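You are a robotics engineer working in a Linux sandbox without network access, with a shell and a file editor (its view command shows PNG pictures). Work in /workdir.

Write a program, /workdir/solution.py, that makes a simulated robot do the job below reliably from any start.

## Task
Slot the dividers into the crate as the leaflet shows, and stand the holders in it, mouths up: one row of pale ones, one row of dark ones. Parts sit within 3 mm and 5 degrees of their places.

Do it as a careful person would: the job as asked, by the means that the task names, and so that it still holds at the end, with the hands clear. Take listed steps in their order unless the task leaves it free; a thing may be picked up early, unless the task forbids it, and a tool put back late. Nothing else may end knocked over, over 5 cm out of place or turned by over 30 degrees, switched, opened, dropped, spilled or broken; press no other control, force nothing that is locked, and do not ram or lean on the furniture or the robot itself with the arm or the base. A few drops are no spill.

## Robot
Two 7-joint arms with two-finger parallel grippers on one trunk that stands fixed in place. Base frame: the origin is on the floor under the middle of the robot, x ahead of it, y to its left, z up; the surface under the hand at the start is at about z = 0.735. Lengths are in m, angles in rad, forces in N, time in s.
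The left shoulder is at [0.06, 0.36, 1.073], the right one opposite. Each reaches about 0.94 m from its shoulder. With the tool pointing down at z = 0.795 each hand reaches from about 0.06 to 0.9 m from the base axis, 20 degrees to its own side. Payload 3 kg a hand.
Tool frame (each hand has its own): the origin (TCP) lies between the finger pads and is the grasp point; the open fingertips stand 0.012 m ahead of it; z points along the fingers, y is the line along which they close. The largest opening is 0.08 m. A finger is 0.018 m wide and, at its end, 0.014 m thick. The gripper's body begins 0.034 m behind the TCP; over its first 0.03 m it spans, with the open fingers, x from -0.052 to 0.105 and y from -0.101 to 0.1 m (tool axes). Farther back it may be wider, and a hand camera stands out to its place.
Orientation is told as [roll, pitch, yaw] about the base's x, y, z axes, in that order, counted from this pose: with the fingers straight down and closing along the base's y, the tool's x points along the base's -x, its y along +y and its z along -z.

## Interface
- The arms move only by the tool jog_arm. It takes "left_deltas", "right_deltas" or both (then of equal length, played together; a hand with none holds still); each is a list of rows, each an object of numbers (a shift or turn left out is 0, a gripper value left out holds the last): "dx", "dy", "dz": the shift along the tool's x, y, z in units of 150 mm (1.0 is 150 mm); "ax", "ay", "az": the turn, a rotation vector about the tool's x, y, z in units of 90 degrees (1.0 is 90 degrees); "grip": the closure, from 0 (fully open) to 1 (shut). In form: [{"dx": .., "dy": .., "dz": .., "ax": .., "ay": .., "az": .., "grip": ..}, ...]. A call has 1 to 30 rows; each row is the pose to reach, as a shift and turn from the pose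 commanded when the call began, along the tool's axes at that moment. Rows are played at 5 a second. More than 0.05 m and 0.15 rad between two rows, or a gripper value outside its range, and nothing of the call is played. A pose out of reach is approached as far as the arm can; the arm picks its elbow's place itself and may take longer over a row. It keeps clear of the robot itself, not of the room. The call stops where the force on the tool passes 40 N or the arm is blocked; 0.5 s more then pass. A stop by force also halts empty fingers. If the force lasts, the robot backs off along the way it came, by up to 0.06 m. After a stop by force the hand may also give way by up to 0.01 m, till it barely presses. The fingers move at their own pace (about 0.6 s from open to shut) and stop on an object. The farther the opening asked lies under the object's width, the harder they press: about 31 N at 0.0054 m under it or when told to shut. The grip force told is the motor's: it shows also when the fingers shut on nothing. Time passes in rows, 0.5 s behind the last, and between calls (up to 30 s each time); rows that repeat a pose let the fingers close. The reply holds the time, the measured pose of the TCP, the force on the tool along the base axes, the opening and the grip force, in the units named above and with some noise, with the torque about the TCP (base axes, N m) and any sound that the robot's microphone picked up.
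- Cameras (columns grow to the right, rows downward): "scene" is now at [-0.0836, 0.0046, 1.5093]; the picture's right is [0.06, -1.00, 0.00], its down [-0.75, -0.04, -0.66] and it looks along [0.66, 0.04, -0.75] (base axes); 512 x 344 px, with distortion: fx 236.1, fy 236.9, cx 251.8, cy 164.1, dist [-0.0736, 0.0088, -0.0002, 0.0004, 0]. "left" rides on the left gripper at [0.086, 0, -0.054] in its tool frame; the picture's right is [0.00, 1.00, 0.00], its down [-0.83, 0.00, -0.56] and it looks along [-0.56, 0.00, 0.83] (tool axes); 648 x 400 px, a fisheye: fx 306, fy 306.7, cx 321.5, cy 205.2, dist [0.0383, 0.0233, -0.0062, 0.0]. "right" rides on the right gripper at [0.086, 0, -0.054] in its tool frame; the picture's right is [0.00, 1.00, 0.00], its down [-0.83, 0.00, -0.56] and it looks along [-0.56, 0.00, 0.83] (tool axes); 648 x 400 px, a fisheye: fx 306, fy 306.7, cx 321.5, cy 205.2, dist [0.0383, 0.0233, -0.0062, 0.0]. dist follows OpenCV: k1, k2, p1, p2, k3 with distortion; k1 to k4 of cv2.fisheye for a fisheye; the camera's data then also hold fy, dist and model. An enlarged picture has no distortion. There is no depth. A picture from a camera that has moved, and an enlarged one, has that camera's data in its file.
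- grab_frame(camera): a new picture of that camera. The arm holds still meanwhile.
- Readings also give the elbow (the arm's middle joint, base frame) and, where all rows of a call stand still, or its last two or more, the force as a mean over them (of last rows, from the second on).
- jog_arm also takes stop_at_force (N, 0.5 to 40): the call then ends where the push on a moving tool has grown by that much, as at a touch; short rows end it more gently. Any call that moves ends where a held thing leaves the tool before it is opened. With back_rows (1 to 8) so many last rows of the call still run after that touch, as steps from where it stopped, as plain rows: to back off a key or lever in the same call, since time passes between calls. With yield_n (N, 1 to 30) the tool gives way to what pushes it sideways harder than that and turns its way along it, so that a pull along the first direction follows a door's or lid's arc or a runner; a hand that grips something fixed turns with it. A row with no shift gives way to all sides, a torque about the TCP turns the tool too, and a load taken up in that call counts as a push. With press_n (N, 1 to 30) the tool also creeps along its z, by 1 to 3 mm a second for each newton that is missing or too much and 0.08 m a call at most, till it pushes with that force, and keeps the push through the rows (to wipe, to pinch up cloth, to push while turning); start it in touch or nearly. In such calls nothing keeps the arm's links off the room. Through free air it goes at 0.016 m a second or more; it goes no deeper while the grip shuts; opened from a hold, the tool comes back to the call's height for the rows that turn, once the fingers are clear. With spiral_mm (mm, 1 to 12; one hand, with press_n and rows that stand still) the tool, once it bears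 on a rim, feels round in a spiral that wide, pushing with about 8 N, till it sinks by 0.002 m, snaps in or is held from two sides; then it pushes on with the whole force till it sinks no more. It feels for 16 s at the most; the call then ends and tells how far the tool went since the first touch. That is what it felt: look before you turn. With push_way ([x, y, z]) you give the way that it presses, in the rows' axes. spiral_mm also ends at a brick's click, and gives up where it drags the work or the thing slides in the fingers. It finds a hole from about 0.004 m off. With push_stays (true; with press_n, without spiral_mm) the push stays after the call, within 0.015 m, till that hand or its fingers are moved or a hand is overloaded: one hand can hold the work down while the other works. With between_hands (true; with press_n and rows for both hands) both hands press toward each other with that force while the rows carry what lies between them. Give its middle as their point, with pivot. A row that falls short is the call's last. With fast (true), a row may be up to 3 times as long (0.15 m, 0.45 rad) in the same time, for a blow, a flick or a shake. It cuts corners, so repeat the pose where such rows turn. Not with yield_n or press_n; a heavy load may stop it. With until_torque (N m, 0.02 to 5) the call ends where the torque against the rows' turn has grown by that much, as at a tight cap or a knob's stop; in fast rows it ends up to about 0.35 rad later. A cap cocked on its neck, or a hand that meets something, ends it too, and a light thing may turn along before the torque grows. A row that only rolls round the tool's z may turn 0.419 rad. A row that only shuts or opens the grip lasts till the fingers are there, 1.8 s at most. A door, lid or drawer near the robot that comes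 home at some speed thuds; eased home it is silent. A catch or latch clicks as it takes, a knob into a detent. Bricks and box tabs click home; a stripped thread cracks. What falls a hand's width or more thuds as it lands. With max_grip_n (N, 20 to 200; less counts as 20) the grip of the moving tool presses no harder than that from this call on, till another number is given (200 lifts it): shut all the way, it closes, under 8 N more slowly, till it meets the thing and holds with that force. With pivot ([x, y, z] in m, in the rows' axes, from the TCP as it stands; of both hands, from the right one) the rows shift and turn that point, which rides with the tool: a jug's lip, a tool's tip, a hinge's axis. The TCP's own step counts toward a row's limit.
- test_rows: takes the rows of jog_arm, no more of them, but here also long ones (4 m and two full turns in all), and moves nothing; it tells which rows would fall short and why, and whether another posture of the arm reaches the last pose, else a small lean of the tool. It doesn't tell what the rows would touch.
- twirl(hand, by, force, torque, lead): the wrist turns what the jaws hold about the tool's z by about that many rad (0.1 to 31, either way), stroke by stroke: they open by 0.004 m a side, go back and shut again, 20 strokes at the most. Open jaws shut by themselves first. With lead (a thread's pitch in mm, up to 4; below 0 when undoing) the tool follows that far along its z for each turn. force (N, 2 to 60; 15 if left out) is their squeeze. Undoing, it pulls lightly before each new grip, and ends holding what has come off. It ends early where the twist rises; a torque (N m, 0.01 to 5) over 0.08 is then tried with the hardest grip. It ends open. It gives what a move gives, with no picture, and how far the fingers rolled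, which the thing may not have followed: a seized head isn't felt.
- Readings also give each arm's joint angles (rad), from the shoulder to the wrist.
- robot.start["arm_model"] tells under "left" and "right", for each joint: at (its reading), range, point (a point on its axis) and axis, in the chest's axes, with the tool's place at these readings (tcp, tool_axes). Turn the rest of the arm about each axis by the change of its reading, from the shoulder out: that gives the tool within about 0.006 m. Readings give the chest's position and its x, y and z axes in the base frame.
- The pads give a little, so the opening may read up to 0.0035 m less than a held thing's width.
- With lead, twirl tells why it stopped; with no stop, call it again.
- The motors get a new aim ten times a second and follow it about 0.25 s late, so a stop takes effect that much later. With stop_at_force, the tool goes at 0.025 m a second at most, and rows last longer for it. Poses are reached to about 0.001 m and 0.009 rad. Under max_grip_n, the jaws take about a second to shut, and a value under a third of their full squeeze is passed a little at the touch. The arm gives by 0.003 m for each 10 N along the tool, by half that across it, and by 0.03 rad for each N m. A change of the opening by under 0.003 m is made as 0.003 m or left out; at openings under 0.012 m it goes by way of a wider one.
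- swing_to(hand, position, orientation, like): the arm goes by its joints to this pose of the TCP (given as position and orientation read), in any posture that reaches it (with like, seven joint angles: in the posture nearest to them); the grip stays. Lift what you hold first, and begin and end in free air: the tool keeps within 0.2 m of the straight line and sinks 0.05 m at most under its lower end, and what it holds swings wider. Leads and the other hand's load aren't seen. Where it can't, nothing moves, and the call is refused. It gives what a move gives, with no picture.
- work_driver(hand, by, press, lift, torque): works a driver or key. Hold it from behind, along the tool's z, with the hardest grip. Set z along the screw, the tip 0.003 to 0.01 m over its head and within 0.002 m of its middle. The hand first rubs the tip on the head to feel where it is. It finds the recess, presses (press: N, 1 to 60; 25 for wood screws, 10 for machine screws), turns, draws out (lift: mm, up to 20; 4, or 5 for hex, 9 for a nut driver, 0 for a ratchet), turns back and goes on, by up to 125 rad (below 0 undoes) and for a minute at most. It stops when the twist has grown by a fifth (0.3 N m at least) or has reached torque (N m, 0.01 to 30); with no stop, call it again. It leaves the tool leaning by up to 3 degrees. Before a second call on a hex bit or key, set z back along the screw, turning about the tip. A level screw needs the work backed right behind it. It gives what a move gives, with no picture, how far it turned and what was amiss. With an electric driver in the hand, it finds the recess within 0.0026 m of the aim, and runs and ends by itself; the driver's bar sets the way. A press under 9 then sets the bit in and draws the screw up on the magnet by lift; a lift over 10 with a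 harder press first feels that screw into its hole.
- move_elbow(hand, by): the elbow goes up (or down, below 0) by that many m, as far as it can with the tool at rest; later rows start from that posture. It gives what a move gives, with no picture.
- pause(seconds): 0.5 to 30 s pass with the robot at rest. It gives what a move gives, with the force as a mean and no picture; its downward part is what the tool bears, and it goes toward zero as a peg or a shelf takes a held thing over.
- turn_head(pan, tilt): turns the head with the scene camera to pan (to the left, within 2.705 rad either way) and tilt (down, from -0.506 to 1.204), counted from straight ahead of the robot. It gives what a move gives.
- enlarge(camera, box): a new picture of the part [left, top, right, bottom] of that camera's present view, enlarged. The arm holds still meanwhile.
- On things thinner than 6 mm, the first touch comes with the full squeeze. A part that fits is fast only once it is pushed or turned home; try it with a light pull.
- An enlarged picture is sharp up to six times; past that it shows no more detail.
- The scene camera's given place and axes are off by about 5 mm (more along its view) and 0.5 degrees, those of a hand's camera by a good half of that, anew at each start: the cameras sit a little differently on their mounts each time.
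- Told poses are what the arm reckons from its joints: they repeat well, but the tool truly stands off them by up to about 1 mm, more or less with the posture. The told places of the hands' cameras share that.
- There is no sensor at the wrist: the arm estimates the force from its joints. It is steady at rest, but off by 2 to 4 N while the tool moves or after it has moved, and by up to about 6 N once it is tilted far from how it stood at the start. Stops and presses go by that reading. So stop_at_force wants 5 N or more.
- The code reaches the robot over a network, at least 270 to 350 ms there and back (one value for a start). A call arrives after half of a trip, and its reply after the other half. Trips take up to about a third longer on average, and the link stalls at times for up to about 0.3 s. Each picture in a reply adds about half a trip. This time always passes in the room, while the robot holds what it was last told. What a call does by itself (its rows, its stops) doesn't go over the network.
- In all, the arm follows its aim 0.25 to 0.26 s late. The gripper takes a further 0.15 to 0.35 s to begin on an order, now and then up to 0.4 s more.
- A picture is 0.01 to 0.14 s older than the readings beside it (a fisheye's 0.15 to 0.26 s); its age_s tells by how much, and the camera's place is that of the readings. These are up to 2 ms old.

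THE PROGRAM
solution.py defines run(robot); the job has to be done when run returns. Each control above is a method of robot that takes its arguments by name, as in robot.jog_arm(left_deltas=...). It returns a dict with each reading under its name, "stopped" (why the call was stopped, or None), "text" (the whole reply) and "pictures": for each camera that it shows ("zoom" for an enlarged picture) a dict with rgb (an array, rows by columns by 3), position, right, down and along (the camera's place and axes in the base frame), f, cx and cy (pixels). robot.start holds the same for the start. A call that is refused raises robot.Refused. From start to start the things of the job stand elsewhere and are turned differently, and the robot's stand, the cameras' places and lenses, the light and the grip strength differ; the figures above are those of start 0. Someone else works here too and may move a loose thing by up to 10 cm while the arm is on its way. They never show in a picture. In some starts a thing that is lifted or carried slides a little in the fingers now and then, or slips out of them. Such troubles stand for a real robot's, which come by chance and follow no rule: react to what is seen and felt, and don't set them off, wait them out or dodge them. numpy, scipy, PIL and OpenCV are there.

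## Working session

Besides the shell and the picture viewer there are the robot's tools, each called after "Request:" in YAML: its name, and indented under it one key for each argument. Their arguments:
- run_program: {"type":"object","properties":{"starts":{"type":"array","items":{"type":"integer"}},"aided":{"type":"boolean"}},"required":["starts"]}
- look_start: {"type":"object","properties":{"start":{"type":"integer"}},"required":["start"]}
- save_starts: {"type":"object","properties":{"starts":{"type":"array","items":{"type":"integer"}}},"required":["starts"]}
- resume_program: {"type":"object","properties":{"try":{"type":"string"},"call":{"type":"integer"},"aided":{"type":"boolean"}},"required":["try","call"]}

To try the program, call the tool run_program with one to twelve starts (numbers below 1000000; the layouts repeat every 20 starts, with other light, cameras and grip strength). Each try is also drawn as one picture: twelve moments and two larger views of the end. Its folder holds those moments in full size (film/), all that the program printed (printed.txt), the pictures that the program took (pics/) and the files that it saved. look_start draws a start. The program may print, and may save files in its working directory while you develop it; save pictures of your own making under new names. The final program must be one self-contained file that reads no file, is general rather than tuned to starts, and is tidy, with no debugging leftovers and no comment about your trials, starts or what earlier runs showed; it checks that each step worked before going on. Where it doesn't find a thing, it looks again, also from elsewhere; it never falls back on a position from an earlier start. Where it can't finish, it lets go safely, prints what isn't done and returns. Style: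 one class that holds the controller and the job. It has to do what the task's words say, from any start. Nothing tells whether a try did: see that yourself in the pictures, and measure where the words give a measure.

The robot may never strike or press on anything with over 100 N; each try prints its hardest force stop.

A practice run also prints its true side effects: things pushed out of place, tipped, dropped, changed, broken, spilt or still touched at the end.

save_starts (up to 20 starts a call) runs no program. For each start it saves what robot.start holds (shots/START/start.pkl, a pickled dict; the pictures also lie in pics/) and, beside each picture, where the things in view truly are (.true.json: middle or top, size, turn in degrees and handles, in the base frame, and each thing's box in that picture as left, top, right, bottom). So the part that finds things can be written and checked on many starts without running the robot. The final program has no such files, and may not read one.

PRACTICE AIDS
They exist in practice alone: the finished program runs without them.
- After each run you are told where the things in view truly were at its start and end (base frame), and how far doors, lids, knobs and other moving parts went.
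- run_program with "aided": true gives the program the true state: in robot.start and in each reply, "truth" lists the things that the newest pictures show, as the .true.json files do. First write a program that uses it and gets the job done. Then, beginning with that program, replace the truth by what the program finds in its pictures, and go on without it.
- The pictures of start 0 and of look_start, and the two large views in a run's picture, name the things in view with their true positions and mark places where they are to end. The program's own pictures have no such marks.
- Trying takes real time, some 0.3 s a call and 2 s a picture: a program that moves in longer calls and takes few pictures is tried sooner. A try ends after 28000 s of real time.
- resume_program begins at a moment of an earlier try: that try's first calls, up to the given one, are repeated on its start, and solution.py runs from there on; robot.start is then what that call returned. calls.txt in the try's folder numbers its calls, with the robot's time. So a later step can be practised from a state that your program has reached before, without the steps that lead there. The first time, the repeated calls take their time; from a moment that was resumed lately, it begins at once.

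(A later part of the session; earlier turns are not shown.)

```bash
cd /workdir; cat src/b_vision.py
```

```text
# ------------------------------------------------------------------------------------ vision

def told_pose(picture):
    axes = np.c_[picture["right"], picture["down"], picture["along"]]
    return frame(picture["position"], Rotation.from_matrix(axes).as_matrix())


def make_view(camera, picture, error):
    """A picture ready for measuring. `error` holds the camera's mounting error as a twist."""
    image = cv2.GaussianBlur(picture["rgb"].astype(np.float32), (0, 0), 0.8)
    image *= 100 / max(np.median(image), 20)
    lit = np.ones(image.shape[:2], np.uint8)
    if picture.get("model") == "fisheye":
        rows, columns = np.indices(lit.shape)
        lit[np.hypot(columns - picture["cx"], rows - picture["cy"]) > 1.1 * picture["f"]] = 0
    lit[:3], lit[-3:], lit[:, :3], lit[:, -3:] = 0, 0, 0, 0
    return Record(camera=camera, lens=picture, told=told_pose(picture), error=error, image=image, lit=lit,
                  du=cv2.Scharr(image, -1, 1, 0) / 32, dv=cv2.Scharr(image, -1, 0, 1) / 32,
                  hands=NO_SOLIDS, tool=None, opening=None)


def eye_pose(view):
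    return view.told @ twist(view.error)


def project(view, points):
    """The pixels at which points of the base frame show."""
    lens = view.lens
    x, y, z = np.moveaxis(carry(inverse(eye_pose(view)), points), -1, 0)
    if lens.get("model") == "fisheye":
        radius = np.hypot(x, y) + 1e-12
        angle = np.minimum(np.arctan2(radius, z), 1.5)
        scale = angle * np.polyval([*lens["dist"][::-1], 1], angle ** 2) / radius
        u, v = x * scale, y * scale
    else:
        z = np.maximum(z, 1e-3)
        u, v = np.clip(x / z, -9, 9), np.clip(y / z, -9, 9)
        if lens.get("model") == "radial":
            k1, k2, p1, p2, k3 = lens["dist"]
            r2 = u * u + v * v
            gain = 1 + r2 * (k1 + r2 * (k2 + r2 * k3))
            u, v = (u * gain + 2 * p1 * u * v + p2 * (r2 + 2 * u * u),
                    v * gain + 2 * p2 * u * v + p1 * (r2 + 2 * v * v))
    return np.stack([u * lens["f"] + lens["cx"], v * lens.get("fy", lens["f"]) + lens["cy"]], -1)


def sample(image, pixels, method=cv2.INTER_LINEAR):
    flat = pixels.astype(np.float32).reshape(-1, 2)
    grid = np.pad(flat, ((0, 256 - len(flat) % 256), (0, 0))).reshape(-1, 256, 2)
    values = cv2.remap(image, grid, None, method).reshape(-1, *image.shape[2:])
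    return values[:len(flat)].reshape(pixels.shape[:-1] + image.shape[2:])


def in_sight(view, points, solids):
    """Which of the points lie in the picture with neither a solid nor a hand before them."""
    eye = eye_pose(view)[:3, 3]
    seen = sample(view.lit, project(view, points), cv2.INTER_NEAREST) > 0
    seen[seen] = ~hidden(points[seen], eye, view.hands, -0.002)
    seen[seen] = ~hidden(points[seen], eye, solids)
    return seen


def hulls(things):
    return np.vstack([NO_SOLIDS, *(carry(thing.pose, thing.model.hull) for thing in things)])


def match_edges(view, model, pose, others, reach):
    """Pairs the model's visible points with picture edges at most `reach` pixels across."""
    points = carry(pose, model.points)
    index = np.flatnonzero(in_sight(view, points, np.vstack([carry(pose, model.solids), others])))
    if not len(index):
        return None
    points = points[index]
    pixels = project(view, points)
    along = project(view, points + 0.001 * model.ways[index] @ pose[:3, :3].T) - pixels
    length = np.linalg.norm(along, axis=1) + 1e-9
    along /= length[:, None]
    across = along[:, ::-1] * (1, -1)
    steps = np.arange(-reach - 0.5, reach + 0.75, 0.5)
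    grid = pixels[:, None] + steps[:, None] * across[:, None]
    du, dv = (sum(sample(d, grid + k * along[:, None]) for k in (-1, 0, 1)) / 3
              for d in (view.du, view.dv))
    normal, tangent = (np.linalg.norm(du * w[:, :1, None] + dv * w[:, 1:, None], axis=-1)
                       for w in (across, along))
    before, here, after = normal[:, :-2], normal[:, 1:-1], normal[:, 2:]
    clean = np.maximum(here - 1.5 * tangent[:, 1:-1], 0) * ((here >= before) & (here > after))
    strength = clean ** 2 / (clean ** 2 + 3.0 ** 2)
    best = (strength * clean ** 0.25 * np.exp(-(steps[1:-1] / reach) ** 2)).argmax(1)
    pick = np.arange(len(best)), best
    bend = np.minimum(before[pick] + after[pick] - 2 * here[pick], -1e-6)
    offset = steps[1:-1][best] + np.clip(0.25 * (before[pick] - after[pick]) / bend, -0.5, 0.5)
    scale = view.lens["f"] / np.linalg.norm(points - view.told[:3, 3], axis=1)
    return Record(index=index, across=across, target=(pixels * across).sum(1) + offset,
                  offset=offset, strength=strength[pick], scale=scale,
                  share=np.minimum(1, 1000 * length * np.minimum(1 / scale, model.spans[index] / 2)))


def fit_edges(scenes, spread, reaches=(6, 4, 3, 2, 2), start=None):
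    """Adjusts values so that models lie on the pictures' edges.

    `scenes(values)` lists (view, model, pose, hiding solids); `spread` tells how far from zero
    each value is expected to lie. Returns the values and their remaining standard errors.
    """
    spread = np.array(spread, float)
    values = np.zeros(len(spread)) if start is None else np.array(start, float)
    hessian = np.diag(spread ** -2)
    for reach in reaches:
        matches = [match_edges(*scene, reach) for scene in scenes(values)]
        found = [m for m in matches if m]
        if not found:
            break

        def misses(trial):
            return np.concatenate([
                (project(view, carry(pose, model.points[m.index])) * m.across).sum(1) - m.target
                for (view, model, pose, _), m in zip(scenes(trial), matches) if m])

        miss = misses(values)
        slopes = np.stack([(misses(values + 1e-5 * axis) - miss) / 1e-5
                           for axis in np.eye(len(values))], 1)
        noise = np.concatenate([np.hypot(0.6, 0.0004 * m.scale) for m in found])
        trust = np.concatenate([m.strength * m.share for m in found]) / noise ** 2 / 4
        change = np.zeros(len(values))
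        for width in (reach / 2, reach / 3, reach / 4, reach / 4):
            weight = trust / (1 + ((miss + slopes @ change) / np.maximum(width, noise)) ** 2) ** 2
            hessian = slopes.T @ (weight[:, None] * slopes) + np.diag(spread ** -2)
            change = -np.linalg.solve(hessian, slopes.T @ (weight * miss) + values / spread ** 2)
        values = values + change
    return values, np.sqrt(np.diag(np.linalg.inv(hessian)))


def agreement(scenes):
    """The share of the visible model edges that the pictures show, and how many are visible."""
    hits = total = 0.0
    for scene in scenes:
        m = match_edges(*scene, 2.5)
        if m:
            tolerance = np.hypot(1.0, 0.0005 * m.scale)
            hits += (m.share * m.strength * np.exp(-(m.offset / tolerance) ** 2 / 2)).sum()
            total += m.share.sum()
    return hits / (total + 5), total


def fit_pose(views, model, pose, others, spread, reaches=(6, 4, 3, 2, 2), pivot=np.eye(4)):
    """Refines a pose; `spread` gives the leeway of its twist about `pivot`, in the pivot's axes.

    Where the first picture is a hand's, those of other cameras may be off against it a little.
    """
    free = np.flatnonzero(spread)
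    back = inverse(pivot)
    first = views[0].camera
    guests = sorted({view.camera for view in views} - {first}) if first != "scene" else []

    def moved(values):
        full = np.zeros(6)
        full[free] = values[:len(free)]
        return pose @ pivot @ twist(full) @ back

    def scenes(values):
        shifts = dict(zip(guests, values[len(free):].reshape(-1, 3)))
        return [(view, model, frame(shifts.get(view.camera, 0)) @ moved(values), others)
                for view in views]

    values, errors = fit_edges(scenes, [*np.array(spread)[free], *[0.0008] * 3 * len(guests)], reaches)
    score, count = agreement(scenes(values))
    return Record(pose=moved(values), score=score, count=count, errors=errors[:len(free)])


def evidence(fit):
    """Ranks rival fits: edges that show count for a fit, and those that are missing against it."""
    return (fit.score - 0.3) * np.sqrt(fit.count)


def edge_map(view, blur):
    """The picture's edge directions as blurred doubled-angle unit vectors."""
    slope = view.du + 1j * view.dv
    field = view.lit * (slope ** 2).sum(-1) / ((np.abs(slope) ** 2).sum(-1) + 3.0 ** 2)
    return cv2.GaussianBlur(np.dstack([field.real, field.imag]).astype(np.float32), (0, 0), blur)


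def scan(view, model, poses, chosen, blur):
    """Rough scores of many poses: how well the chosen model points lie along picture edges."""
    field = edge_map(view, blur)
    ends = np.stack([model.points[chosen], model.points[chosen] + 0.001 * model.ways[chosen]])
    scores = []
    for batch in np.array_split(poses, len(poses) // 2000 + 1):
        a, b = (project(view, p @ batch[:, :3, :3].transpose(0, 2, 1) + batch[:, None, :3, 3])
                for p in ends)
        way = (b - a) @ (1, 1j)
        scores.append(-(sample(field, a) @ (1, -1j) * way ** 2 / (np.abs(way) ** 2 + 1e-3)).real.mean(1))
    return np.concatenate(scores)


def edge_field(views, xs, ys, z):
    """Edge directions of the pictures laid onto a level plane, as doubled-angle unit vectors."""
    plane = np.stack([*np.meshgrid(xs, ys), np.full((len(ys), len(xs)), z)], -1)
    total, cover = np.zeros(plane.shape[:2], np.complex64), np.zeros(plane.shape[:2], np.float32)
    for view in views:
        pixels = project(view, plane)
        image = cv2.GaussianBlur(sample(view.image, pixels), (0, 0), 0.6)
        lit = cv2.erode(sample(view.lit, pixels, cv2.INTER_NEAREST), np.ones((3, 3)))
        slope = (cv2.Scharr(image, -1, 1, 0) + 1j * cv2.Scharr(image, -1, 0, 1)) / 32
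        total += lit * (slope ** 2).sum(-1) / ((np.abs(slope) ** 2).sum(-1) + 4.0 ** 2)
        cover += lit
    return total / np.maximum(cover, 1)


def search(views, points, ways, region, yaws, count, step=0.0015, apart=0.03):
    """The best places (score, x, y, yaw) for an outline whose points have fixed heights."""
    margin = int(np.linalg.norm(points[:, :2], axis=1).max() / step) + 2
    xs, ys = (np.arange(a - margin * step, b + margin * step, step) for a, b in region)
    levels = np.round((points[:, 2] - points[:, 2].max()) / 0.005)
    fields = {level: edge_field(views, xs, ys, points[levels == level, 2].mean())
              for level in np.unique(levels)}
    shape = len(ys) - 2 * margin, len(xs) - 2 * margin
    best, best_yaw = np.full(shape, -1, np.float32), np.zeros(shape, np.float32)
    for yaw in yaws:
        spot = (points[:, 0] + 1j * points[:, 1]) * np.exp(1j * yaw) / step + margin * (1 + 1j)
        way = -np.exp(2j * (np.arctan2(ways[:, 1], ways[:, 0]) + yaw))
        score = np.zeros(shape, np.float32)
        for level, field in fields.items():
            stencil = np.zeros((2 * margin + 1, 2 * margin + 1), np.complex64)
            on = levels == level
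            np.add.at(stencil, (np.rint(spot[on].imag).astype(int),
                                np.rint(spot[on].real).astype(int)), way[on])
            score += cv2.matchTemplate(*(np.dstack([a.real, a.imag]).astype(np.float32)
                                         for a in (field, stencil)), cv2.TM_CCORR)
        better = score > best
        best[better], best_yaw[better] = score[better], yaw
    places = []
    for _ in range(count):
        row, column = np.unravel_index(best.argmax(), shape)
        places.append((best[row, column] / len(points), xs[column + margin], ys[row + margin],
                       best_yaw[row, column]))
        cv2.circle(best, (int(column), int(row)), int(apart / step), -1, -1)
    return [place for place in places if place[0] > 0]


def edge_volume(views, points, solids):
    """For each point in space a quadratic form: how well the pictures show an edge through it
    that runs in a given direction. Inside the solids every direction counts against."""
    forms, cover = np.zeros((len(points), 3, 3), np.float32), np.zeros(len(points), np.float32)
    depth = distances(points, np.vstack([solids, [TABLE_TOP]]))
    for view in views:
        index = np.flatnonzero(depth > 0.002)
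        index = index[in_sight(view, points[index], solids)]
        pixels = project(view, points[index])
        ways = np.stack([(project(view, points[index] + 0.001 * axis) - pixels) @ (1, 1j)
                         for axis in np.eye(3)], 1)
        ways /= np.linalg.norm(ways, axis=1, keepdims=True) / np.sqrt(2)
        blur = 0.0025 * view.lens["f"] / np.linalg.norm(points.mean(0) - view.told[:3, 3])
        edges = sample(edge_map(view, blur), pixels) @ (1, -1j)
        forms[index] -= (edges[:, None, None] * ways[:, :, None] * ways[:, None]).real
        cover[index] += 1
    forms /= np.maximum(cover, len(views) / 2)[:, None, None]
    forms[depth < -0.002] = -0.3 * np.eye(3)
    return forms


def tumbles(model):
    """Orientations that cover all the ways in which a fallen part may lie."""
    size = np.ptp(model.hull[0], axis=0)
    count = int(4 * np.pi * (size.max() / 0.022) ** 2)
    heights = np.linspace(-1, 1, count)
    if size[2] > size[0]:
        base, rolls = np.eye(3), np.arange(0, 90, 15)
    else:
        base, rolls = turn((0, -np.pi / 2, 0)), np.arange(0, 180, 15)
        heights = heights[(heights >= 0) & (heights < 0.14 / size[0])]
    return [turn((0, 0, 2.39996 * k)) @ turn((0, np.arccos(height), 0)) @ turn((0, 0, roll)) @ base
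            for k, height in enumerate(heights) for roll in np.radians(rolls)]


def search_space(views, model, centre, solids, count, span=0.17, step=0.005):
    """The best rough poses, in any orientation, of a part that lies near `centre`."""
    offsets = model.points - middle(model)
    margin = int(np.linalg.norm(offsets, axis=1).max() / step) + 1
    corner = np.array([centre[0] - span, centre[1] - span, TABLE + 0.003])
    inner = np.array([2 * span / step, 2 * span / step, 0.165 / step], int)
    cells = np.indices(inner + 2 * margin).reshape(3, -1).T - margin
    wanted = (cells[:, 2] >= -1) & (cells[:, 2] * step < 0.22)
    forms = np.zeros((len(cells), 9), np.float32)
    forms[cells[:, 2] < -1] = -0.3 * np.eye(3).ravel()
    forms[wanted] = edge_volume(views, corner + step * cells[wanted], solids).reshape(-1, 9)
    forms = np.ascontiguousarray(forms.T)
    spaced = np.diff(np.cumsum(model.spans) // 0.009, prepend=0) > 0
    points, offsets, axis = model.points[spaced], offsets[spaced], np.abs(model.ways[spaced]).argmax(1)
    found = []
    for axes in tumbles(model):
        eyes = [(view.told[:3, 3] - (*centre[:2], TABLE)) @ axes + middle(model) for view in views[:3]]
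        shown = np.mean([~hidden(points, eye, model.solids) for eye in eyes], 0) > 0.5
        volumes = np.einsum("ik,jk->kij", axes, axes).reshape(3, 9).astype(np.float32) @ forms
        volumes = volumes.reshape(3, *(inner + 2 * margin))
        score = np.zeros(inner, np.float32)
        for k, (x, y, z) in zip(axis[shown], np.rint(offsets[shown] @ axes.T / step).astype(int) + margin):
            score += volumes[k, x:x + inner[0], y:y + inner[1], z:z + inner[2]]
        spot = corner + step * np.array(np.unravel_index(score.argmax(), inner))
        found.append((score.max() / (shown.sum() + 10), frame(spot - axes @ middle(model), axes)))
    poses, boxes = [], np.ones((1, 8, 3))
    for _, pose in sorted(found, key=lambda pair: -pair[0]):
        box = carry(pose, model.hull[0])
        if np.linalg.norm(boxes[:, :, None] - box, axis=-1).min(1).max(1).min() > 0.012:
            poses.append(pose)
            boxes = np.vstack([boxes, [box]])
        if len(poses) == count:
            break
    return poses


def tone(views, points, solids):
    """The median colour at these points; a picture's median brightness counts as 100."""
    colours = [sample(view.image, project(view, points))[in_sight(view, points, solids)]
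               for view in views]
    colours = np.vstack(colours)
    return np.median(colours, 0) if len(colours) else np.zeros(3)
```

```bash
cd /workdir; sed -n 1,500p src/c_job.py
```

```text
# ------------------------------------------------------------------------ controller and job

HANDS = ("left", "right")
SIDE = {"left": 1, "right": -1}
OTHER = {"left": "right", "right": "left"}
HOLDERS = ("pale", "dark")
COUNTS = {"long": 1, "short": 3, "pale": 4, "dark": 4}        # in the leaflet's order
WORK_AREA = ((0.20, 0.95), (-0.70, 0.75))
SAFE_HEIGHT = HOLDER_H + 0.02                                 # over the crate's floor
SAFE_LEVEL = TABLE + CRATE_FLOOR + SAFE_HEIGHT                # what is carried stays over this
FLAT = (0.01, 0.01, 0, 0, 0, 0.1)                             # leeways of a thing's pose
NEARLY_FLAT = (0.01, 0.01, 0.0005, 0.002, 0.002, 0.1)
FREE = (0.01, 0.01, 0.01, 0.1, 0.1, 0.1)
IN_FINGERS = (0.002, 0.0005, 0.002, 0.015, 0.02, 0.01)
GOOD_FIT = 0.5
SKEWS = (0, -0.25, 0.25, -0.5, 0.5, -0.75, 0.75)
UNFIT = 20                                                    # a cost that rules a plan out


def symmetries(kind):
    """The turns that leave a part as it was."""
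    count = 4 if kind in HOLDERS else 2
    return [turned(0, 0, 2 * np.pi * k / count) for k in range(count)]


def make_grip(pose, width, spare=0.016, cost=0.0, skew=0.0):
    """A way to hold a part: the tool's pose in the part's frame and the width between the pads.
    The open hand may come in rolled by `skew`; the part then turns to the pads as they shut."""
    return Record(pose=pose, way_in=pose @ turned(skew, 0, 0), width=width, cost=cost, skew=skew,
                  opening=round(min(width + spare + 0.024 * abs(skew), MAX_OPENING), 3))


def pinches(kind, skews=(0,)):
    """Grips from above that fit into the crate: on a holder's wall, on a divider's top edge."""
    if kind in HOLDERS:
        z = HOLDER_H - 0.017
        wall = frame((0, HOLDER_WALL / 2 - half_width(z), z), turn((TAPER, 0, 0)))
        return [make_grip(wall @ turned(0, 0, yaw) @ frame(axes=TOOL_DOWN), HOLDER_WALL, 0.017)
                for yaw in (0, np.pi)]
    offsets = (0, -0.04, -0.11) if kind == "long" else (-0.02, -0.045)
    return [make_grip(frame((x, 0, BOARD_H - 0.009), TOOL_DOWN), BOARD_T, cost=1.5 * k + 8 * abs(skew), skew=skew)
            for (k, x), skew in product(enumerate(offsets), skews)]


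def rescue_grips(kind):
    """Further grips for a fallen part: across a holder at many angles; across a divider's width,
    as deep as the fingertips get, or on its bottom edge."""
    grips = []
    if kind in HOLDERS:
        for angle, z, yaw in product(np.radians((0, 25, 45, 65, 90, 115, 135)),
                                     (0.03, 0.06, 0.088), (0, np.pi)):
            back = turn((0, angle, 0))[:, 2]
            spot = z * UP + back * ((MODELS[kind].hull[0] @ back).max() - z * back[2] - 0.028)
            if abs(spot[0]) < 0.02 and 0.015 < spot[2] < 0.102:
                axes = turn((0, angle, 0)) @ turn((0, 0, yaw)) @ TOOL_DOWN
                grips.append(make_grip(frame(spot, axes), 2 * half_width(spot[2]), cost=1))
        return grips + pinches(kind)
    for k, x in enumerate((0.045, 0.11, 0.14, 0) if kind == "long" else (0.06, 0.036, 0)):
        for side, bite, roll in product((-1, 1), (0.012, 0.0065, 0.0045, 0.0033), (0, -0.06, 0.06, -0.2, 0.2)):
            axes = np.c_[(1, 0, 0), (0, 0, side), (0, -side, 0)]
            back = FINGERTIP + BOARD_T / 2 - bite - abs(roll) * BOARD_H / 2
            pose = frame((x, side * back, BOARD_H / 2), axes) @ turned(roll, 0, 0)
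            grips.append(make_grip(pose, BOARD_H, 0.009, 0.5 * k + 0.015 / bite + 6 * abs(roll)))
        grips += [make_grip(frame((x or 0.018, 0, 0.009)), BOARD_T, cost=0.5 * k + 2 + 8 * abs(skew), skew=skew)
                  for skew in SKEWS]
    return grips


class CrateJob:
    """Drives the robot through the job and keeps track of where the things are.

    A part is "loose", "held", "placed" or "lost". A loose part that doesn't stand upright on
    the table or in its rack is astray.
    """

    def __init__(self, robot):
        self.robot = robot
        self.readings = dict(robot.start)
        self.aim = {hand: self.tool(hand) for hand in HANDS}
        self.errors = {camera: np.zeros(6) for camera in (*HANDS, "scene")}
        self.head = told_pose(robot.start["pictures"]["scene"])
        self.mount = {hand: inverse(self.tool(hand)) @ told_pose(robot.start["pictures"][hand])
                      for hand in HANDS}
        self.held = {hand: None for hand in HANDS}
        self.crate = None
        self.fixtures, self.parts, self.spots = [], [], []

    # ---- moving

    def tool(self, hand):
        axes = Rotation.from_euler("xyz", self.readings[hand + "_orientation"]).as_matrix()
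        return frame(self.readings[hand + "_position"], axes @ TOOL_DOWN)

    def opening(self, hand):
        return round(self.readings[hand + "_opening"], 4)

    def shoulder(self, hand):
        return np.add(self.readings["chest position"], self.robot.start["arm_model"][hand]["point"][0])

    def wrist_middle(self, hand, position):
        """The tool's yaw at this position when the last joint is in the middle of its range."""
        x, y, _ = position - self.shoulder(hand)
        return np.arctan2(y, x) + SIDE[hand] * np.mean(self.robot.start["arm_model"][hand]["range"][6])

    def yaw_and_tilt(self, hand, pose):
        """Splits a tool pose into a yaw in the wrist's range and a tilt about a level axis."""
        _, _, z, w = Rotation.from_matrix(pose[:3, :3] @ TOOL_DOWN).as_quat()
        centre = self.wrist_middle(hand, pose[:3, 3])
        yaw = centre + wrap(2 * np.arctan2(z, w) - centre)
        return yaw, Rotation.from_matrix(turn((0, 0, -yaw)) @ pose[:3, :3] @ TOOL_DOWN).as_rotvec()

    def strain(self, hand, pose):
        """How awkward a tool pose is for the arm; over 1 it is taken as out of reach."""
        yaw, tilt = self.yaw_and_tilt(hand, pose)
        twisted = abs(yaw - self.wrist_middle(hand, pose[:3, 3]))
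        span = np.linalg.norm((pose[:3, 3] - 0.21 * pose[:3, 2] - self.shoulder(hand)) * (1, 1, 0.9))
        return max((twisted / 2.55) ** 4, (span / 0.785) ** 12, (0.22 / span) ** 4,
                   (np.linalg.norm(tilt) / 1.25) ** 2)

    def line(self, hand, start, goal, step=0.04, turn_step=0.13, ease=True):
        """Tool poses along a straight line, one for each row."""
        (yaw_a, tilt_a), (yaw_b, tilt_b) = (self.yaw_and_tilt(hand, p) for p in (start, goal))
        angle = abs(yaw_b - yaw_a) + np.linalg.norm(tilt_b - tilt_a)
        rows = max(np.linalg.norm(goal[:3, 3] - start[:3, 3]) / step, angle / turn_step)
        paces = np.ones(int(rows) + 1)
        if ease:
            paces = np.r_[0.33, 0.67, paces[1:], 0.67, 0.33]
        return [frame(start[:3, 3] + s * (goal[:3, 3] - start[:3, 3]),
                      turn((0, 0, yaw_a + s * (yaw_b - yaw_a)))
                      @ turn(tilt_a + s * (tilt_b - tilt_a)) @ TOOL_DOWN)
                for s in np.cumsum(paces) / paces.sum()]

    def row(self, hand, pose, opening=None):
        values = untwist(inverse(self.aim[hand]) @ pose) / np.repeat((0.15, np.pi / 2), 3)
        row = dict(zip(("dx", "dy", "dz", "ax", "ay", "az"), values.tolist()))
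        return row if opening is None else dict(row, grip=1 - opening / MAX_OPENING)

    def play(self, hand, poses, opening=None, **options):
        """Plays tool poses as rows. Returns whether the arm got to the last one."""
        while poses:
            angles = [np.linalg.norm(untwist(inverse(self.aim[hand]) @ p)[3:]) for p in poses[:30]]
            count = next((k for k, angle in enumerate(angles) if angle > 2.9), len(angles))
            rows = [self.row(hand, pose, opening) for pose in poses[:count]]
            goal, poses = poses[count - 1], poses[count:]
            reply = self.robot.jog_arm(**{hand + "_deltas": rows}, **options)
            self.readings.update(reply)
            miss = untwist(inverse(goal) @ self.tool(hand))
            if reply["stopped"] or np.linalg.norm(miss[:3]) > 0.005 or np.linalg.norm(miss[3:]) > 0.04:
                self.aim[hand] = self.tool(hand)
                return False
            self.aim[hand] = goal
        return True

    def move(self, hand, goal, step=0.04, **options):
        return self.play(hand, self.line(hand, self.aim[hand], goal, step), **options)

    def rise(self, hand, by, step=0.03):
        return self.move(hand, upright(0, 0, by) @ self.aim[hand], step)

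    def back_off(self, hand, by):
        return self.move(hand, self.aim[hand] @ upright(0, 0, -by), 0.02)

    def set_opening(self, hand, opening):
        self.play(hand, [self.aim[hand]] * 3, opening)

    def in_reach(self, hand, stops):
        """Asks the robot whether the hand can go from where it is through these poses."""
        stops = [self.aim[hand], *stops]
        poses = [pose for a, b in zip(stops, stops[1:]) for pose in self.line(hand, a, b, 0.3, 0.8, False)]
        try:
            reply = self.robot.test_rows(**{hand + "_deltas": [self.row(hand, p) for p in poses[:30]]})
        except self.robot.Refused:
            return False
        return "fall short" not in reply["text"]

    def things(self, without=()):
        """Everything known to stand on the table."""
        return [thing for thing in (self.crate, *self.fixtures, *self.parts)
                if thing and thing.state in ("loose", "placed")
                and not any(thing is other for other in without)]

    def clearance(self, points, poses, without=()):
        """How near points that ride on the tool come to the table and the things on it."""
        obstacles = np.vstack([hulls(self.things(without)), [TABLE_TOP]])
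        return distances(np.vstack([carry(pose, points) for pose in poses]), obstacles).min()

    def outline(self, hand):
        """Points all over the hand and its load, in the tool frame."""
        load = self.held[hand]
        points = hand_skin(round(self.opening(hand), 2))
        return np.vstack([points, carry(load.grasp, skin(load.model.hull, 0.012))]) if load else points

    def cross(self, hand, goal, opening=None):
        """Goes up, across and down to a pose in free air, round or over the leaflet."""
        start, points = self.aim[hand], self.outline(hand)
        hang = max(-(points @ pose[2, :3]).min() for pose in (start, *self.line(hand, start, goal)))
        lowest = max(SAFE_LEVEL + hang, min(start[2, 3], goal[2, 3]))
        routes = []
        for level, back in ((lowest, 0), (lowest, 0.08), (lowest, 0.16), (lowest + 0.06, 0),
                            (max(lowest, TABLE + LEAFLET_H + hang + 0.03), 0)):
            stops = [upright(0, 0, max(0, level - p[2, 3])) @ p for p in (start, goal)]
            if back:
                stops[1:1] = [upright(-back if p[0, 3] > 0.4 + back else 0, 0, 0) @ p for p in stops]
            across = [pose for a, b in zip(stops, stops[1:]) for pose in self.line(hand, a, b, 0.03)]
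            routes.append((self.clearance(points, across), [start, *stops, goal]))
            if routes[-1][0] > 0.015:
                break
        stops = max(routes, key=lambda route: route[0])[1]
        poses = [pose for a, b in zip(stops, stops[1:]) if not np.allclose(a, b, atol=1e-4)
                 for pose in self.line(hand, a, b)]
        return self.play(hand, poses + [goal], opening)

    def travel(self, hand, goal, opening=None):
        self.stand_by(OTHER[hand], goal[:3, 3])
        return self.cross(hand, goal, opening)

    def rest(self, hand, pose):
        """Takes an idle hand to a pose high over the table, and its elbow back up if it has sunk."""
        if not np.allclose(self.aim[hand], pose, atol=0.02):
            self.cross(hand, pose)
            if self.readings[hand + "_elbow"][2] < self.shoulder(hand)[2] + 0.29:
                self.readings.update(self.robot.move_elbow(hand=hand, by=0.2))

    def park(self, *hands):
        """Takes hands to the sides, out of the head camera's way."""
        for hand in hands:
            self.rest(hand, upright(0.44, 0.50 * SIDE[hand], 1.12, -0.3 * SIDE[hand]) @ frame(axes=TOOL_DOWN))

    def stand_by(self, hand, spot):
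        """Takes a hand to its own side of the crate and of a spot, with its camera on the crate."""
        side, (x, y, _) = SIDE[hand], self.crate.pose[:3, 3] if self.crate else spot
        if side * spot[1] + 0.28 > side * y + 0.43:
            return self.park(hand)
        here = min(x, 0.52), y + side * 0.43
        self.rest(hand, upright(*here, 1.09, np.arctan2(y - here[1], x - here[0]))
                  @ turned(0, -0.35, 0) @ frame(axes=TOOL_DOWN))

    # ---- taking pictures

    def view_of(self, camera, picture):
        view = make_view(camera, picture, self.errors[camera])
        solids = []
        for hand in HANDS:
            if hand == camera:
                view.tool, view.opening = view.told @ inverse(self.mount[hand]), self.opening(hand)
                gripper = carry(view.tool, hand_solids(view.opening))
                solids += [gripper[0], *gripper[4:]]
            else:
                tool, elbow = self.tool(hand), np.array(self.readings[hand + "_elbow"])
                solids += [*carry(tool, hand_solids(self.opening(hand))),
                           beam(self.shoulder(hand), elbow, 0.065),
                           beam(elbow, carry(tool, (0, 0, -0.21)), 0.06)]
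        view.hands = np.array(solids)
        return view

    def look(self, camera):
        return self.view_of(camera, self.robot.grab_frame(camera=camera)["pictures"][camera])

    def zoom(self, camera, point, width):
        """An enlarged picture that shows about this width round a point."""
        lens = self.robot.start["pictures"][camera]
        told = self.head if camera == "scene" else self.tool(camera) @ self.mount[camera]
        rows, columns, _ = lens["rgb"].shape
        size = np.full(2, min(lens["f"] * width / np.linalg.norm(point - told[:3, 3]), rows))
        if camera == "scene":
            size[1] *= rows / columns
        centre = project(Record(lens=lens, told=told, error=self.errors[camera]), point)
        corner = np.clip(centre - size / 2, 0, (columns, rows) - size)
        box = [int(value) for value in (*corner, *(corner + size))]
        return self.view_of(camera, self.robot.enlarge(camera=camera, box=box)["pictures"]["zoom"])

    def zoom_on(self, thing, camera="scene"):
        return self.zoom(camera, carry(thing.pose, middle(thing.model)), 0.46)

    def look_around(self):
        """Pictures of the whole work area, from the head and from the parked hands."""
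        self.park(*HANDS)
        return ([self.zoom("scene", (x, y, TABLE + 0.08), 0.64)
                 for x, y in product((0.4, 0.7), (-0.43, 0.02, 0.47))] + [self.look(hand) for hand in HANDS])

    def study(self, hand, centre, yaws):
        """Pictures of a spot on the table, taken by a hand from several sides."""
        views = []
        for yaw in yaws:
            poses = [upright(centre[0] - back, centre[1], TABLE + 0.27, yaw) @ frame((-0.04, 0, 0), TOOL_DOWN)
                     for back in np.arange(0, 0.3, 0.03)]
            for pose in poses:
                if self.strain(hand, pose) < 1 and self.clearance(self.outline(hand), [pose]) > 0.03:
                    self.travel(hand, pose, MAX_OPENING)
                    views.append(self.look(hand))
                    break
        return views

    def study_spot(self, centre):
        """Pictures of a spot from the nearer hand and from the head."""
        hand = "left" if centre[1] > 0 else "right"
        yaw = self.wrist_middle(hand, np.array([*centre[:2], TABLE]))
        views = self.study(hand, centre, yaw + SIDE[hand] * np.array([-2.0, 0, 2.0]))
        self.park(*HANDS)
        return views + [self.zoom("scene", (*centre[:2], TABLE + 0.05), 0.64)]

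    # ---- finding and measuring things

    @staticmethod
    def new_thing(kind, pose):
        return Record(kind=kind, model=MODELS[kind], pose=pose, state="loose", astray=False,
                      score=0.0, place=None, grip=None, grasp=None, failures=[])

    def stands_free(self, thing, pose):
        """Whether a thing at this pose would keep out of the other things."""
        points = skin(thing.model.hull, 0.006)
        inner = points + np.clip(middle(thing.model) - points, -0.003, 0.003)
        return distances(carry(pose, inner), self.hiding(thing)).min() > -0.001

    def hiding(self, thing):
        """The solids that may hide a thing: all other things, the held ones included."""
        return hulls(self.things([thing]) + [load for load in self.held.values()
                                             if load and load is not thing])

    def colour_of(self, views, holder):
        ring = np.array([(s * (MOUTH - 0.003), t, HOLDER_H - RIM_SAG + 0.001) for s in (-1, 1)
                         for t in np.linspace(-0.012, 0.012, 7)])
        rim = carry(holder.pose, np.vstack([ring, ring[:, [1, 0, 2]]]))
        return "pale" if tone(views, rim, self.hiding(holder)).mean() > 105 else "dark"

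    def standing(self, views, kind, region, yaws=None, count=8, step=0.0015):
        """Fitted guesses at where things of this kind stand upright in a region, the best first."""
        model = MODELS[kind]
        z = TABLE + RACK_FLOOR * (kind in ("long", "short"))
        if yaws is None:
            yaws = np.arange(0, 90, 3) if kind in HOLDERS else np.arange(0, 180, 1.5)
        found = []
        for _, x, y, yaw in search(views, model.points[model.top] + z * UP, model.ways[model.top],
                                   region, np.radians(yaws), count, step):
            thing = self.new_thing(kind, upright(x, y, z, yaw))
            if self.stands_free(thing, thing.pose):
                fit = fit_pose(views, model, thing.pose, self.hiding(thing), FLAT, (8, 5, 3, 2, 2))
                thing.pose, thing.score = fit.pose, fit.score
                found.append((fit, thing))
        most = max((fit.count for fit, _ in found), default=0)
        return [thing for fit, thing in sorted(found, key=lambda pair: -evidence(pair[0]))
                if fit.count > 0.3 * most and self.stands_free(thing, thing.pose)]

    def calibrate(self, views, things, reaches):
        """Finds the cameras' mounting errors from pictures of the same things and of the pads.

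        The arms stand a little off their told poses, so each of their pictures has its own shift.
        """
        starts = [thing.pose for thing in things]
        hiding = [self.hiding(thing) for thing in things]
        pads = [(Record(**{**vars(view), "hands": NO_SOLIDS}), PADS[side],
                 view.tool @ upright(0, side * view.opening / 2, 0), NO_SOLIDS)
                for view in views if view.camera in HANDS for side in PADS]

        def scenes(values):
            errors, moves, shifts = np.split(values.reshape(-1, 3), (6, 6 + len(things)))
            for error, value in zip(self.errors.values(), errors.reshape(3, 6)):
                error[:] = value
            for thing, start, (x, y, yaw) in zip(things, starts, moves):
                thing.pose = start @ upright(x, y, 0, yaw)
            return pads + [(view, thing.model, frame(shift * (view.camera in HANDS)) @ thing.pose, solids)
                           for thing, solids in zip(things, hiding) for view, shift in zip(views, shifts)]

        spread = [*(3 * [0.003] + 3 * [0.005]) * 2, *3 * [0.006], *3 * [0.009],
                  *(0.01, 0.01, 0.05) * len(things), *3 * len(views) * [0.0006]]
        start = np.r_[np.concatenate(list(self.errors.values())), np.zeros(len(spread) - 18)]
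        scenes(fit_edges(scenes, spread, reaches, start)[0])
        self.trace("pads", [round(float(agreement(pads[k:k + 2])[0]), 2) for k in range(0, len(pads), 2)])

    def find_crate(self, views, region):
        """Looks for the crate in a region. Its y axis is made to point away from the robot."""
        known, self.crate = self.crate, None
        found = self.standing(views, "crate", region, np.arange(-180, 0, 2), 3, 0.002)
        self.trace("crate", found[:2])
        self.crate = found[0] if found and found[0].score > 0.3 else known
        return self.crate is not known

    def get_bearings(self):
        """Finds the crate, the leaflet and the parts, and calibrates the cameras on them."""
        views, centre = self.look_around(), ((0.33, 0.85), (-0.3, 0.35))
        self.fixtures = self.standing([self.look("scene")], "leaflet", ((0.6, 1.15), (-0.4, 0.4)),
                                      np.arange(-130, -50, 1.5), 10, 0.004)[:1]
        head = [view for view in views if view.camera == "scene"]
        if not (self.find_crate(head, centre) or self.find_crate(self.study_spot((0.5, 0.0)), centre)):
            return False
        seen_by_head = self.crate.pose[:3, 3].copy()
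        close = [view for hand in HANDS for view in self.study(
            hand, seen_by_head, heading(self.crate.pose) + np.pi / 2 - SIDE[hand] * np.array([-0.2, 1.25, 2.7]))]
        self.find_crate(close, centre)
        self.calibrate(close, [self.crate], (14, 12, 10, 8, 6, 4, 3, 2))
        shift = self.crate.pose[:3, 3] - seen_by_head
        if np.linalg.norm(shift) < 0.03:
            self.errors["scene"][:3] = shift @ self.head[:3, :3]
        views = self.look_around()
        self.calibrate(views + close, [self.crate], (6, 5, 4, 3, 2, 2))
        self.trace("calibrated", self.errors, self.crate, self.fixtures)
        for kind, count in (("pale", 24), ("long", 8), ("short", 30)):
            for thing in self.standing(views, kind, WORK_AREA, count=count):
                thing.kind = self.colour_of(views, thing) if kind in HOLDERS else kind
                wanted = sum(part.kind == thing.kind for part in self.parts) < COUNTS[thing.kind]
                if wanted and thing.score > 0.45 and self.stands_free(thing, thing.pose):
                    self.parts.append(thing)
        self.calibrate(views + close, [self.crate, *self.parts], (5, 4, 3, 2, 2))
        self.trace("calibrated", self.errors, self.crate, self.parts)
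        self.fixtures += [self.new_thing(part.kind + " rack", part.pose) for part in self.parts
                          if part.kind not in HOLDERS]
        xs, ys, _ = np.transpose([thing.pose[:3, 3] for thing in (self.crate, *self.parts)])
        self.spots = np.array(list(product(np.arange(xs.min(), xs[0] + 0.12, 0.02),
                                           np.arange(ys.min(), ys.max() + 0.01, 0.02), [TABLE + 0.015])))
        for kind, count in COUNTS.items():
            for _ in range(count - sum(part.kind == kind for part in self.parts)):
                self.parts.append(self.new_thing(kind, self.crate.pose))
                self.parts[-1].state = "lost"
        return True

    def update_crate(self, views):
        """Measures the crate again, searching for it if it was moved. Returns success."""
        crate, model = self.crate, self.crate.model
        placed = [part for part in self.parts if part.state == "placed"]
        dividers = [part for part in placed if part.kind not in HOLDERS]
        for part in dividers:
            model = joined(model, part.model, part.place)

        def refine(pose):
            for part in placed:
                part.pose = pose @ inverse(crate.pose) @ part.pose
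            crate.pose = pose
            others = self.things([crate, *dividers]) + [load for load in self.held.values() if load]
            return fit_pose(views, model, pose, hulls(others), NEARLY_FLAT, (8, 5, 3, 2, 2))

        before = crate.pose
        fit = refine(before)
        if fit.score < 0.6:
            x, y, _ = before[:3, 3]
            rim = crate.model.top
            for _, x, y, yaw in search(views, crate.model.points[rim] + TABLE * UP, crate.model.ways[rim],
                                       ((x - 0.13, x + 0.13), (y - 0.13, y + 0.13)),
                                       heading(before) + np.radians(np.arange(-40, 40, 2)), 6, 0.002):
                fit = max(fit, refine(upright(x, y, TABLE, yaw)), key=lambda f: f.score)
        self.trace("crate", crate, fit.score, untwist(inverse(before) @ fit.pose))
        found = fit.score > GOOD_FIT
        refine(upright(*fit.pose[:2, 3], TABLE, heading(fit.pose)) if found else before)
        return found

    def update(self, part, views):
        """Measures a loose part again where it was last seen. Returns whether it is there."""
        others = self.hiding(part)
        starts = [part.pose]
        if part.kind not in HOLDERS:
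            starts.append(max((part.pose @ upright(x, 0, 0) for x in np.arange(-0.04, 0.04, 0.002)),
                              key=lambda pose: agreement([(v, part.model, pose, others) for v in views])[0]))
        fit = max((fit_pose(views, part.model, pose, others, FREE if part.astray else NEARLY_FLAT,
                            (8, 5, 3, 2, 2), frame(middle(part.model))) for pose in starts), key=evidence)
        self.trace("update", part, fit.score, untwist(inverse(part.pose) @ fit.pose))
        if fit.score > GOOD_FIT:
            part.pose = fit.pose if part.astray else upright(*fit.pose[:2, 3], part.pose[2, 3], heading(fit.pose))
        return fit.score > GOOD_FIT

    def find_standing(self, part, views, centre, span):
        """Looks for a lost part that stands upright near a point. Returns success."""
        for guess in self.standing(views, part.kind, [(at - span, at + span) for at in centre[:2]]):
            same = part.kind not in HOLDERS or self.colour_of(views, guess) == part.kind
            if guess.score > 0.55 and same:
                part.pose, part.state, part.astray = guess.pose, "loose", False
                self.trace("standing", guess)
                return True
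        return False

    def find_fallen(self, part, views, centre):
        """Looks for a lost part in any orientation near a point. Returns success."""
        model, others, pivot = part.model, self.hiding(part), frame(middle(part.model))

        def best(poses, reaches):
            fits = [fit_pose(views, model, pose, others, FREE, reaches, pivot) for pose in poses]
            self.trace("fits", " ".join(f"{fit.score:.2f}" for fit in fits))
            return sorted((fit for fit in fits if self.stands_free(part, fit.pose)),
                          key=lambda fit: -fit.score * fit.count / (fit.count + 60))

        flips = [pivot @ turned(*vector) @ inverse(pivot) for vector in ((0, 0, 0), (np.pi, 0, 0))]
        fits = best(search_space(views, model, centre, others, 24), (10, 8, 6, 4, 3))
        fits = best([fit.pose @ flip for fit in fits[:4] for flip in flips], (8, 6, 4, 3, 2, 2))
        if not fits or fits[0].score < GOOD_FIT:
            return False
        part.pose, part.state, part.astray = fits[0].pose, "loose", True
        self.trace("fallen", part, fits[0])
        return True

    def find_lost(self):
        """Checks all loose things, then searches for the lost ones, from near to far."""
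        views = self.look_around()
        self.update_crate(views)
        for part in self.parts:
            if part.state == "loose" and not self.update(part, views):
                part.state = "lost"
        lost = [part for part in self.parts if part.state == "lost"]
        lost = [part for part in lost if not self.find_standing(part, views, part.pose[:3, 3], 0.2)]
        for part in lost:
            last = carry(part.pose, middle(part.model))[:2]
            areas = sorted(product((0.42, 0.7), (-0.45, -0.15, 0.15, 0.45)),
                           key=lambda area: np.linalg.norm(area - last))
```

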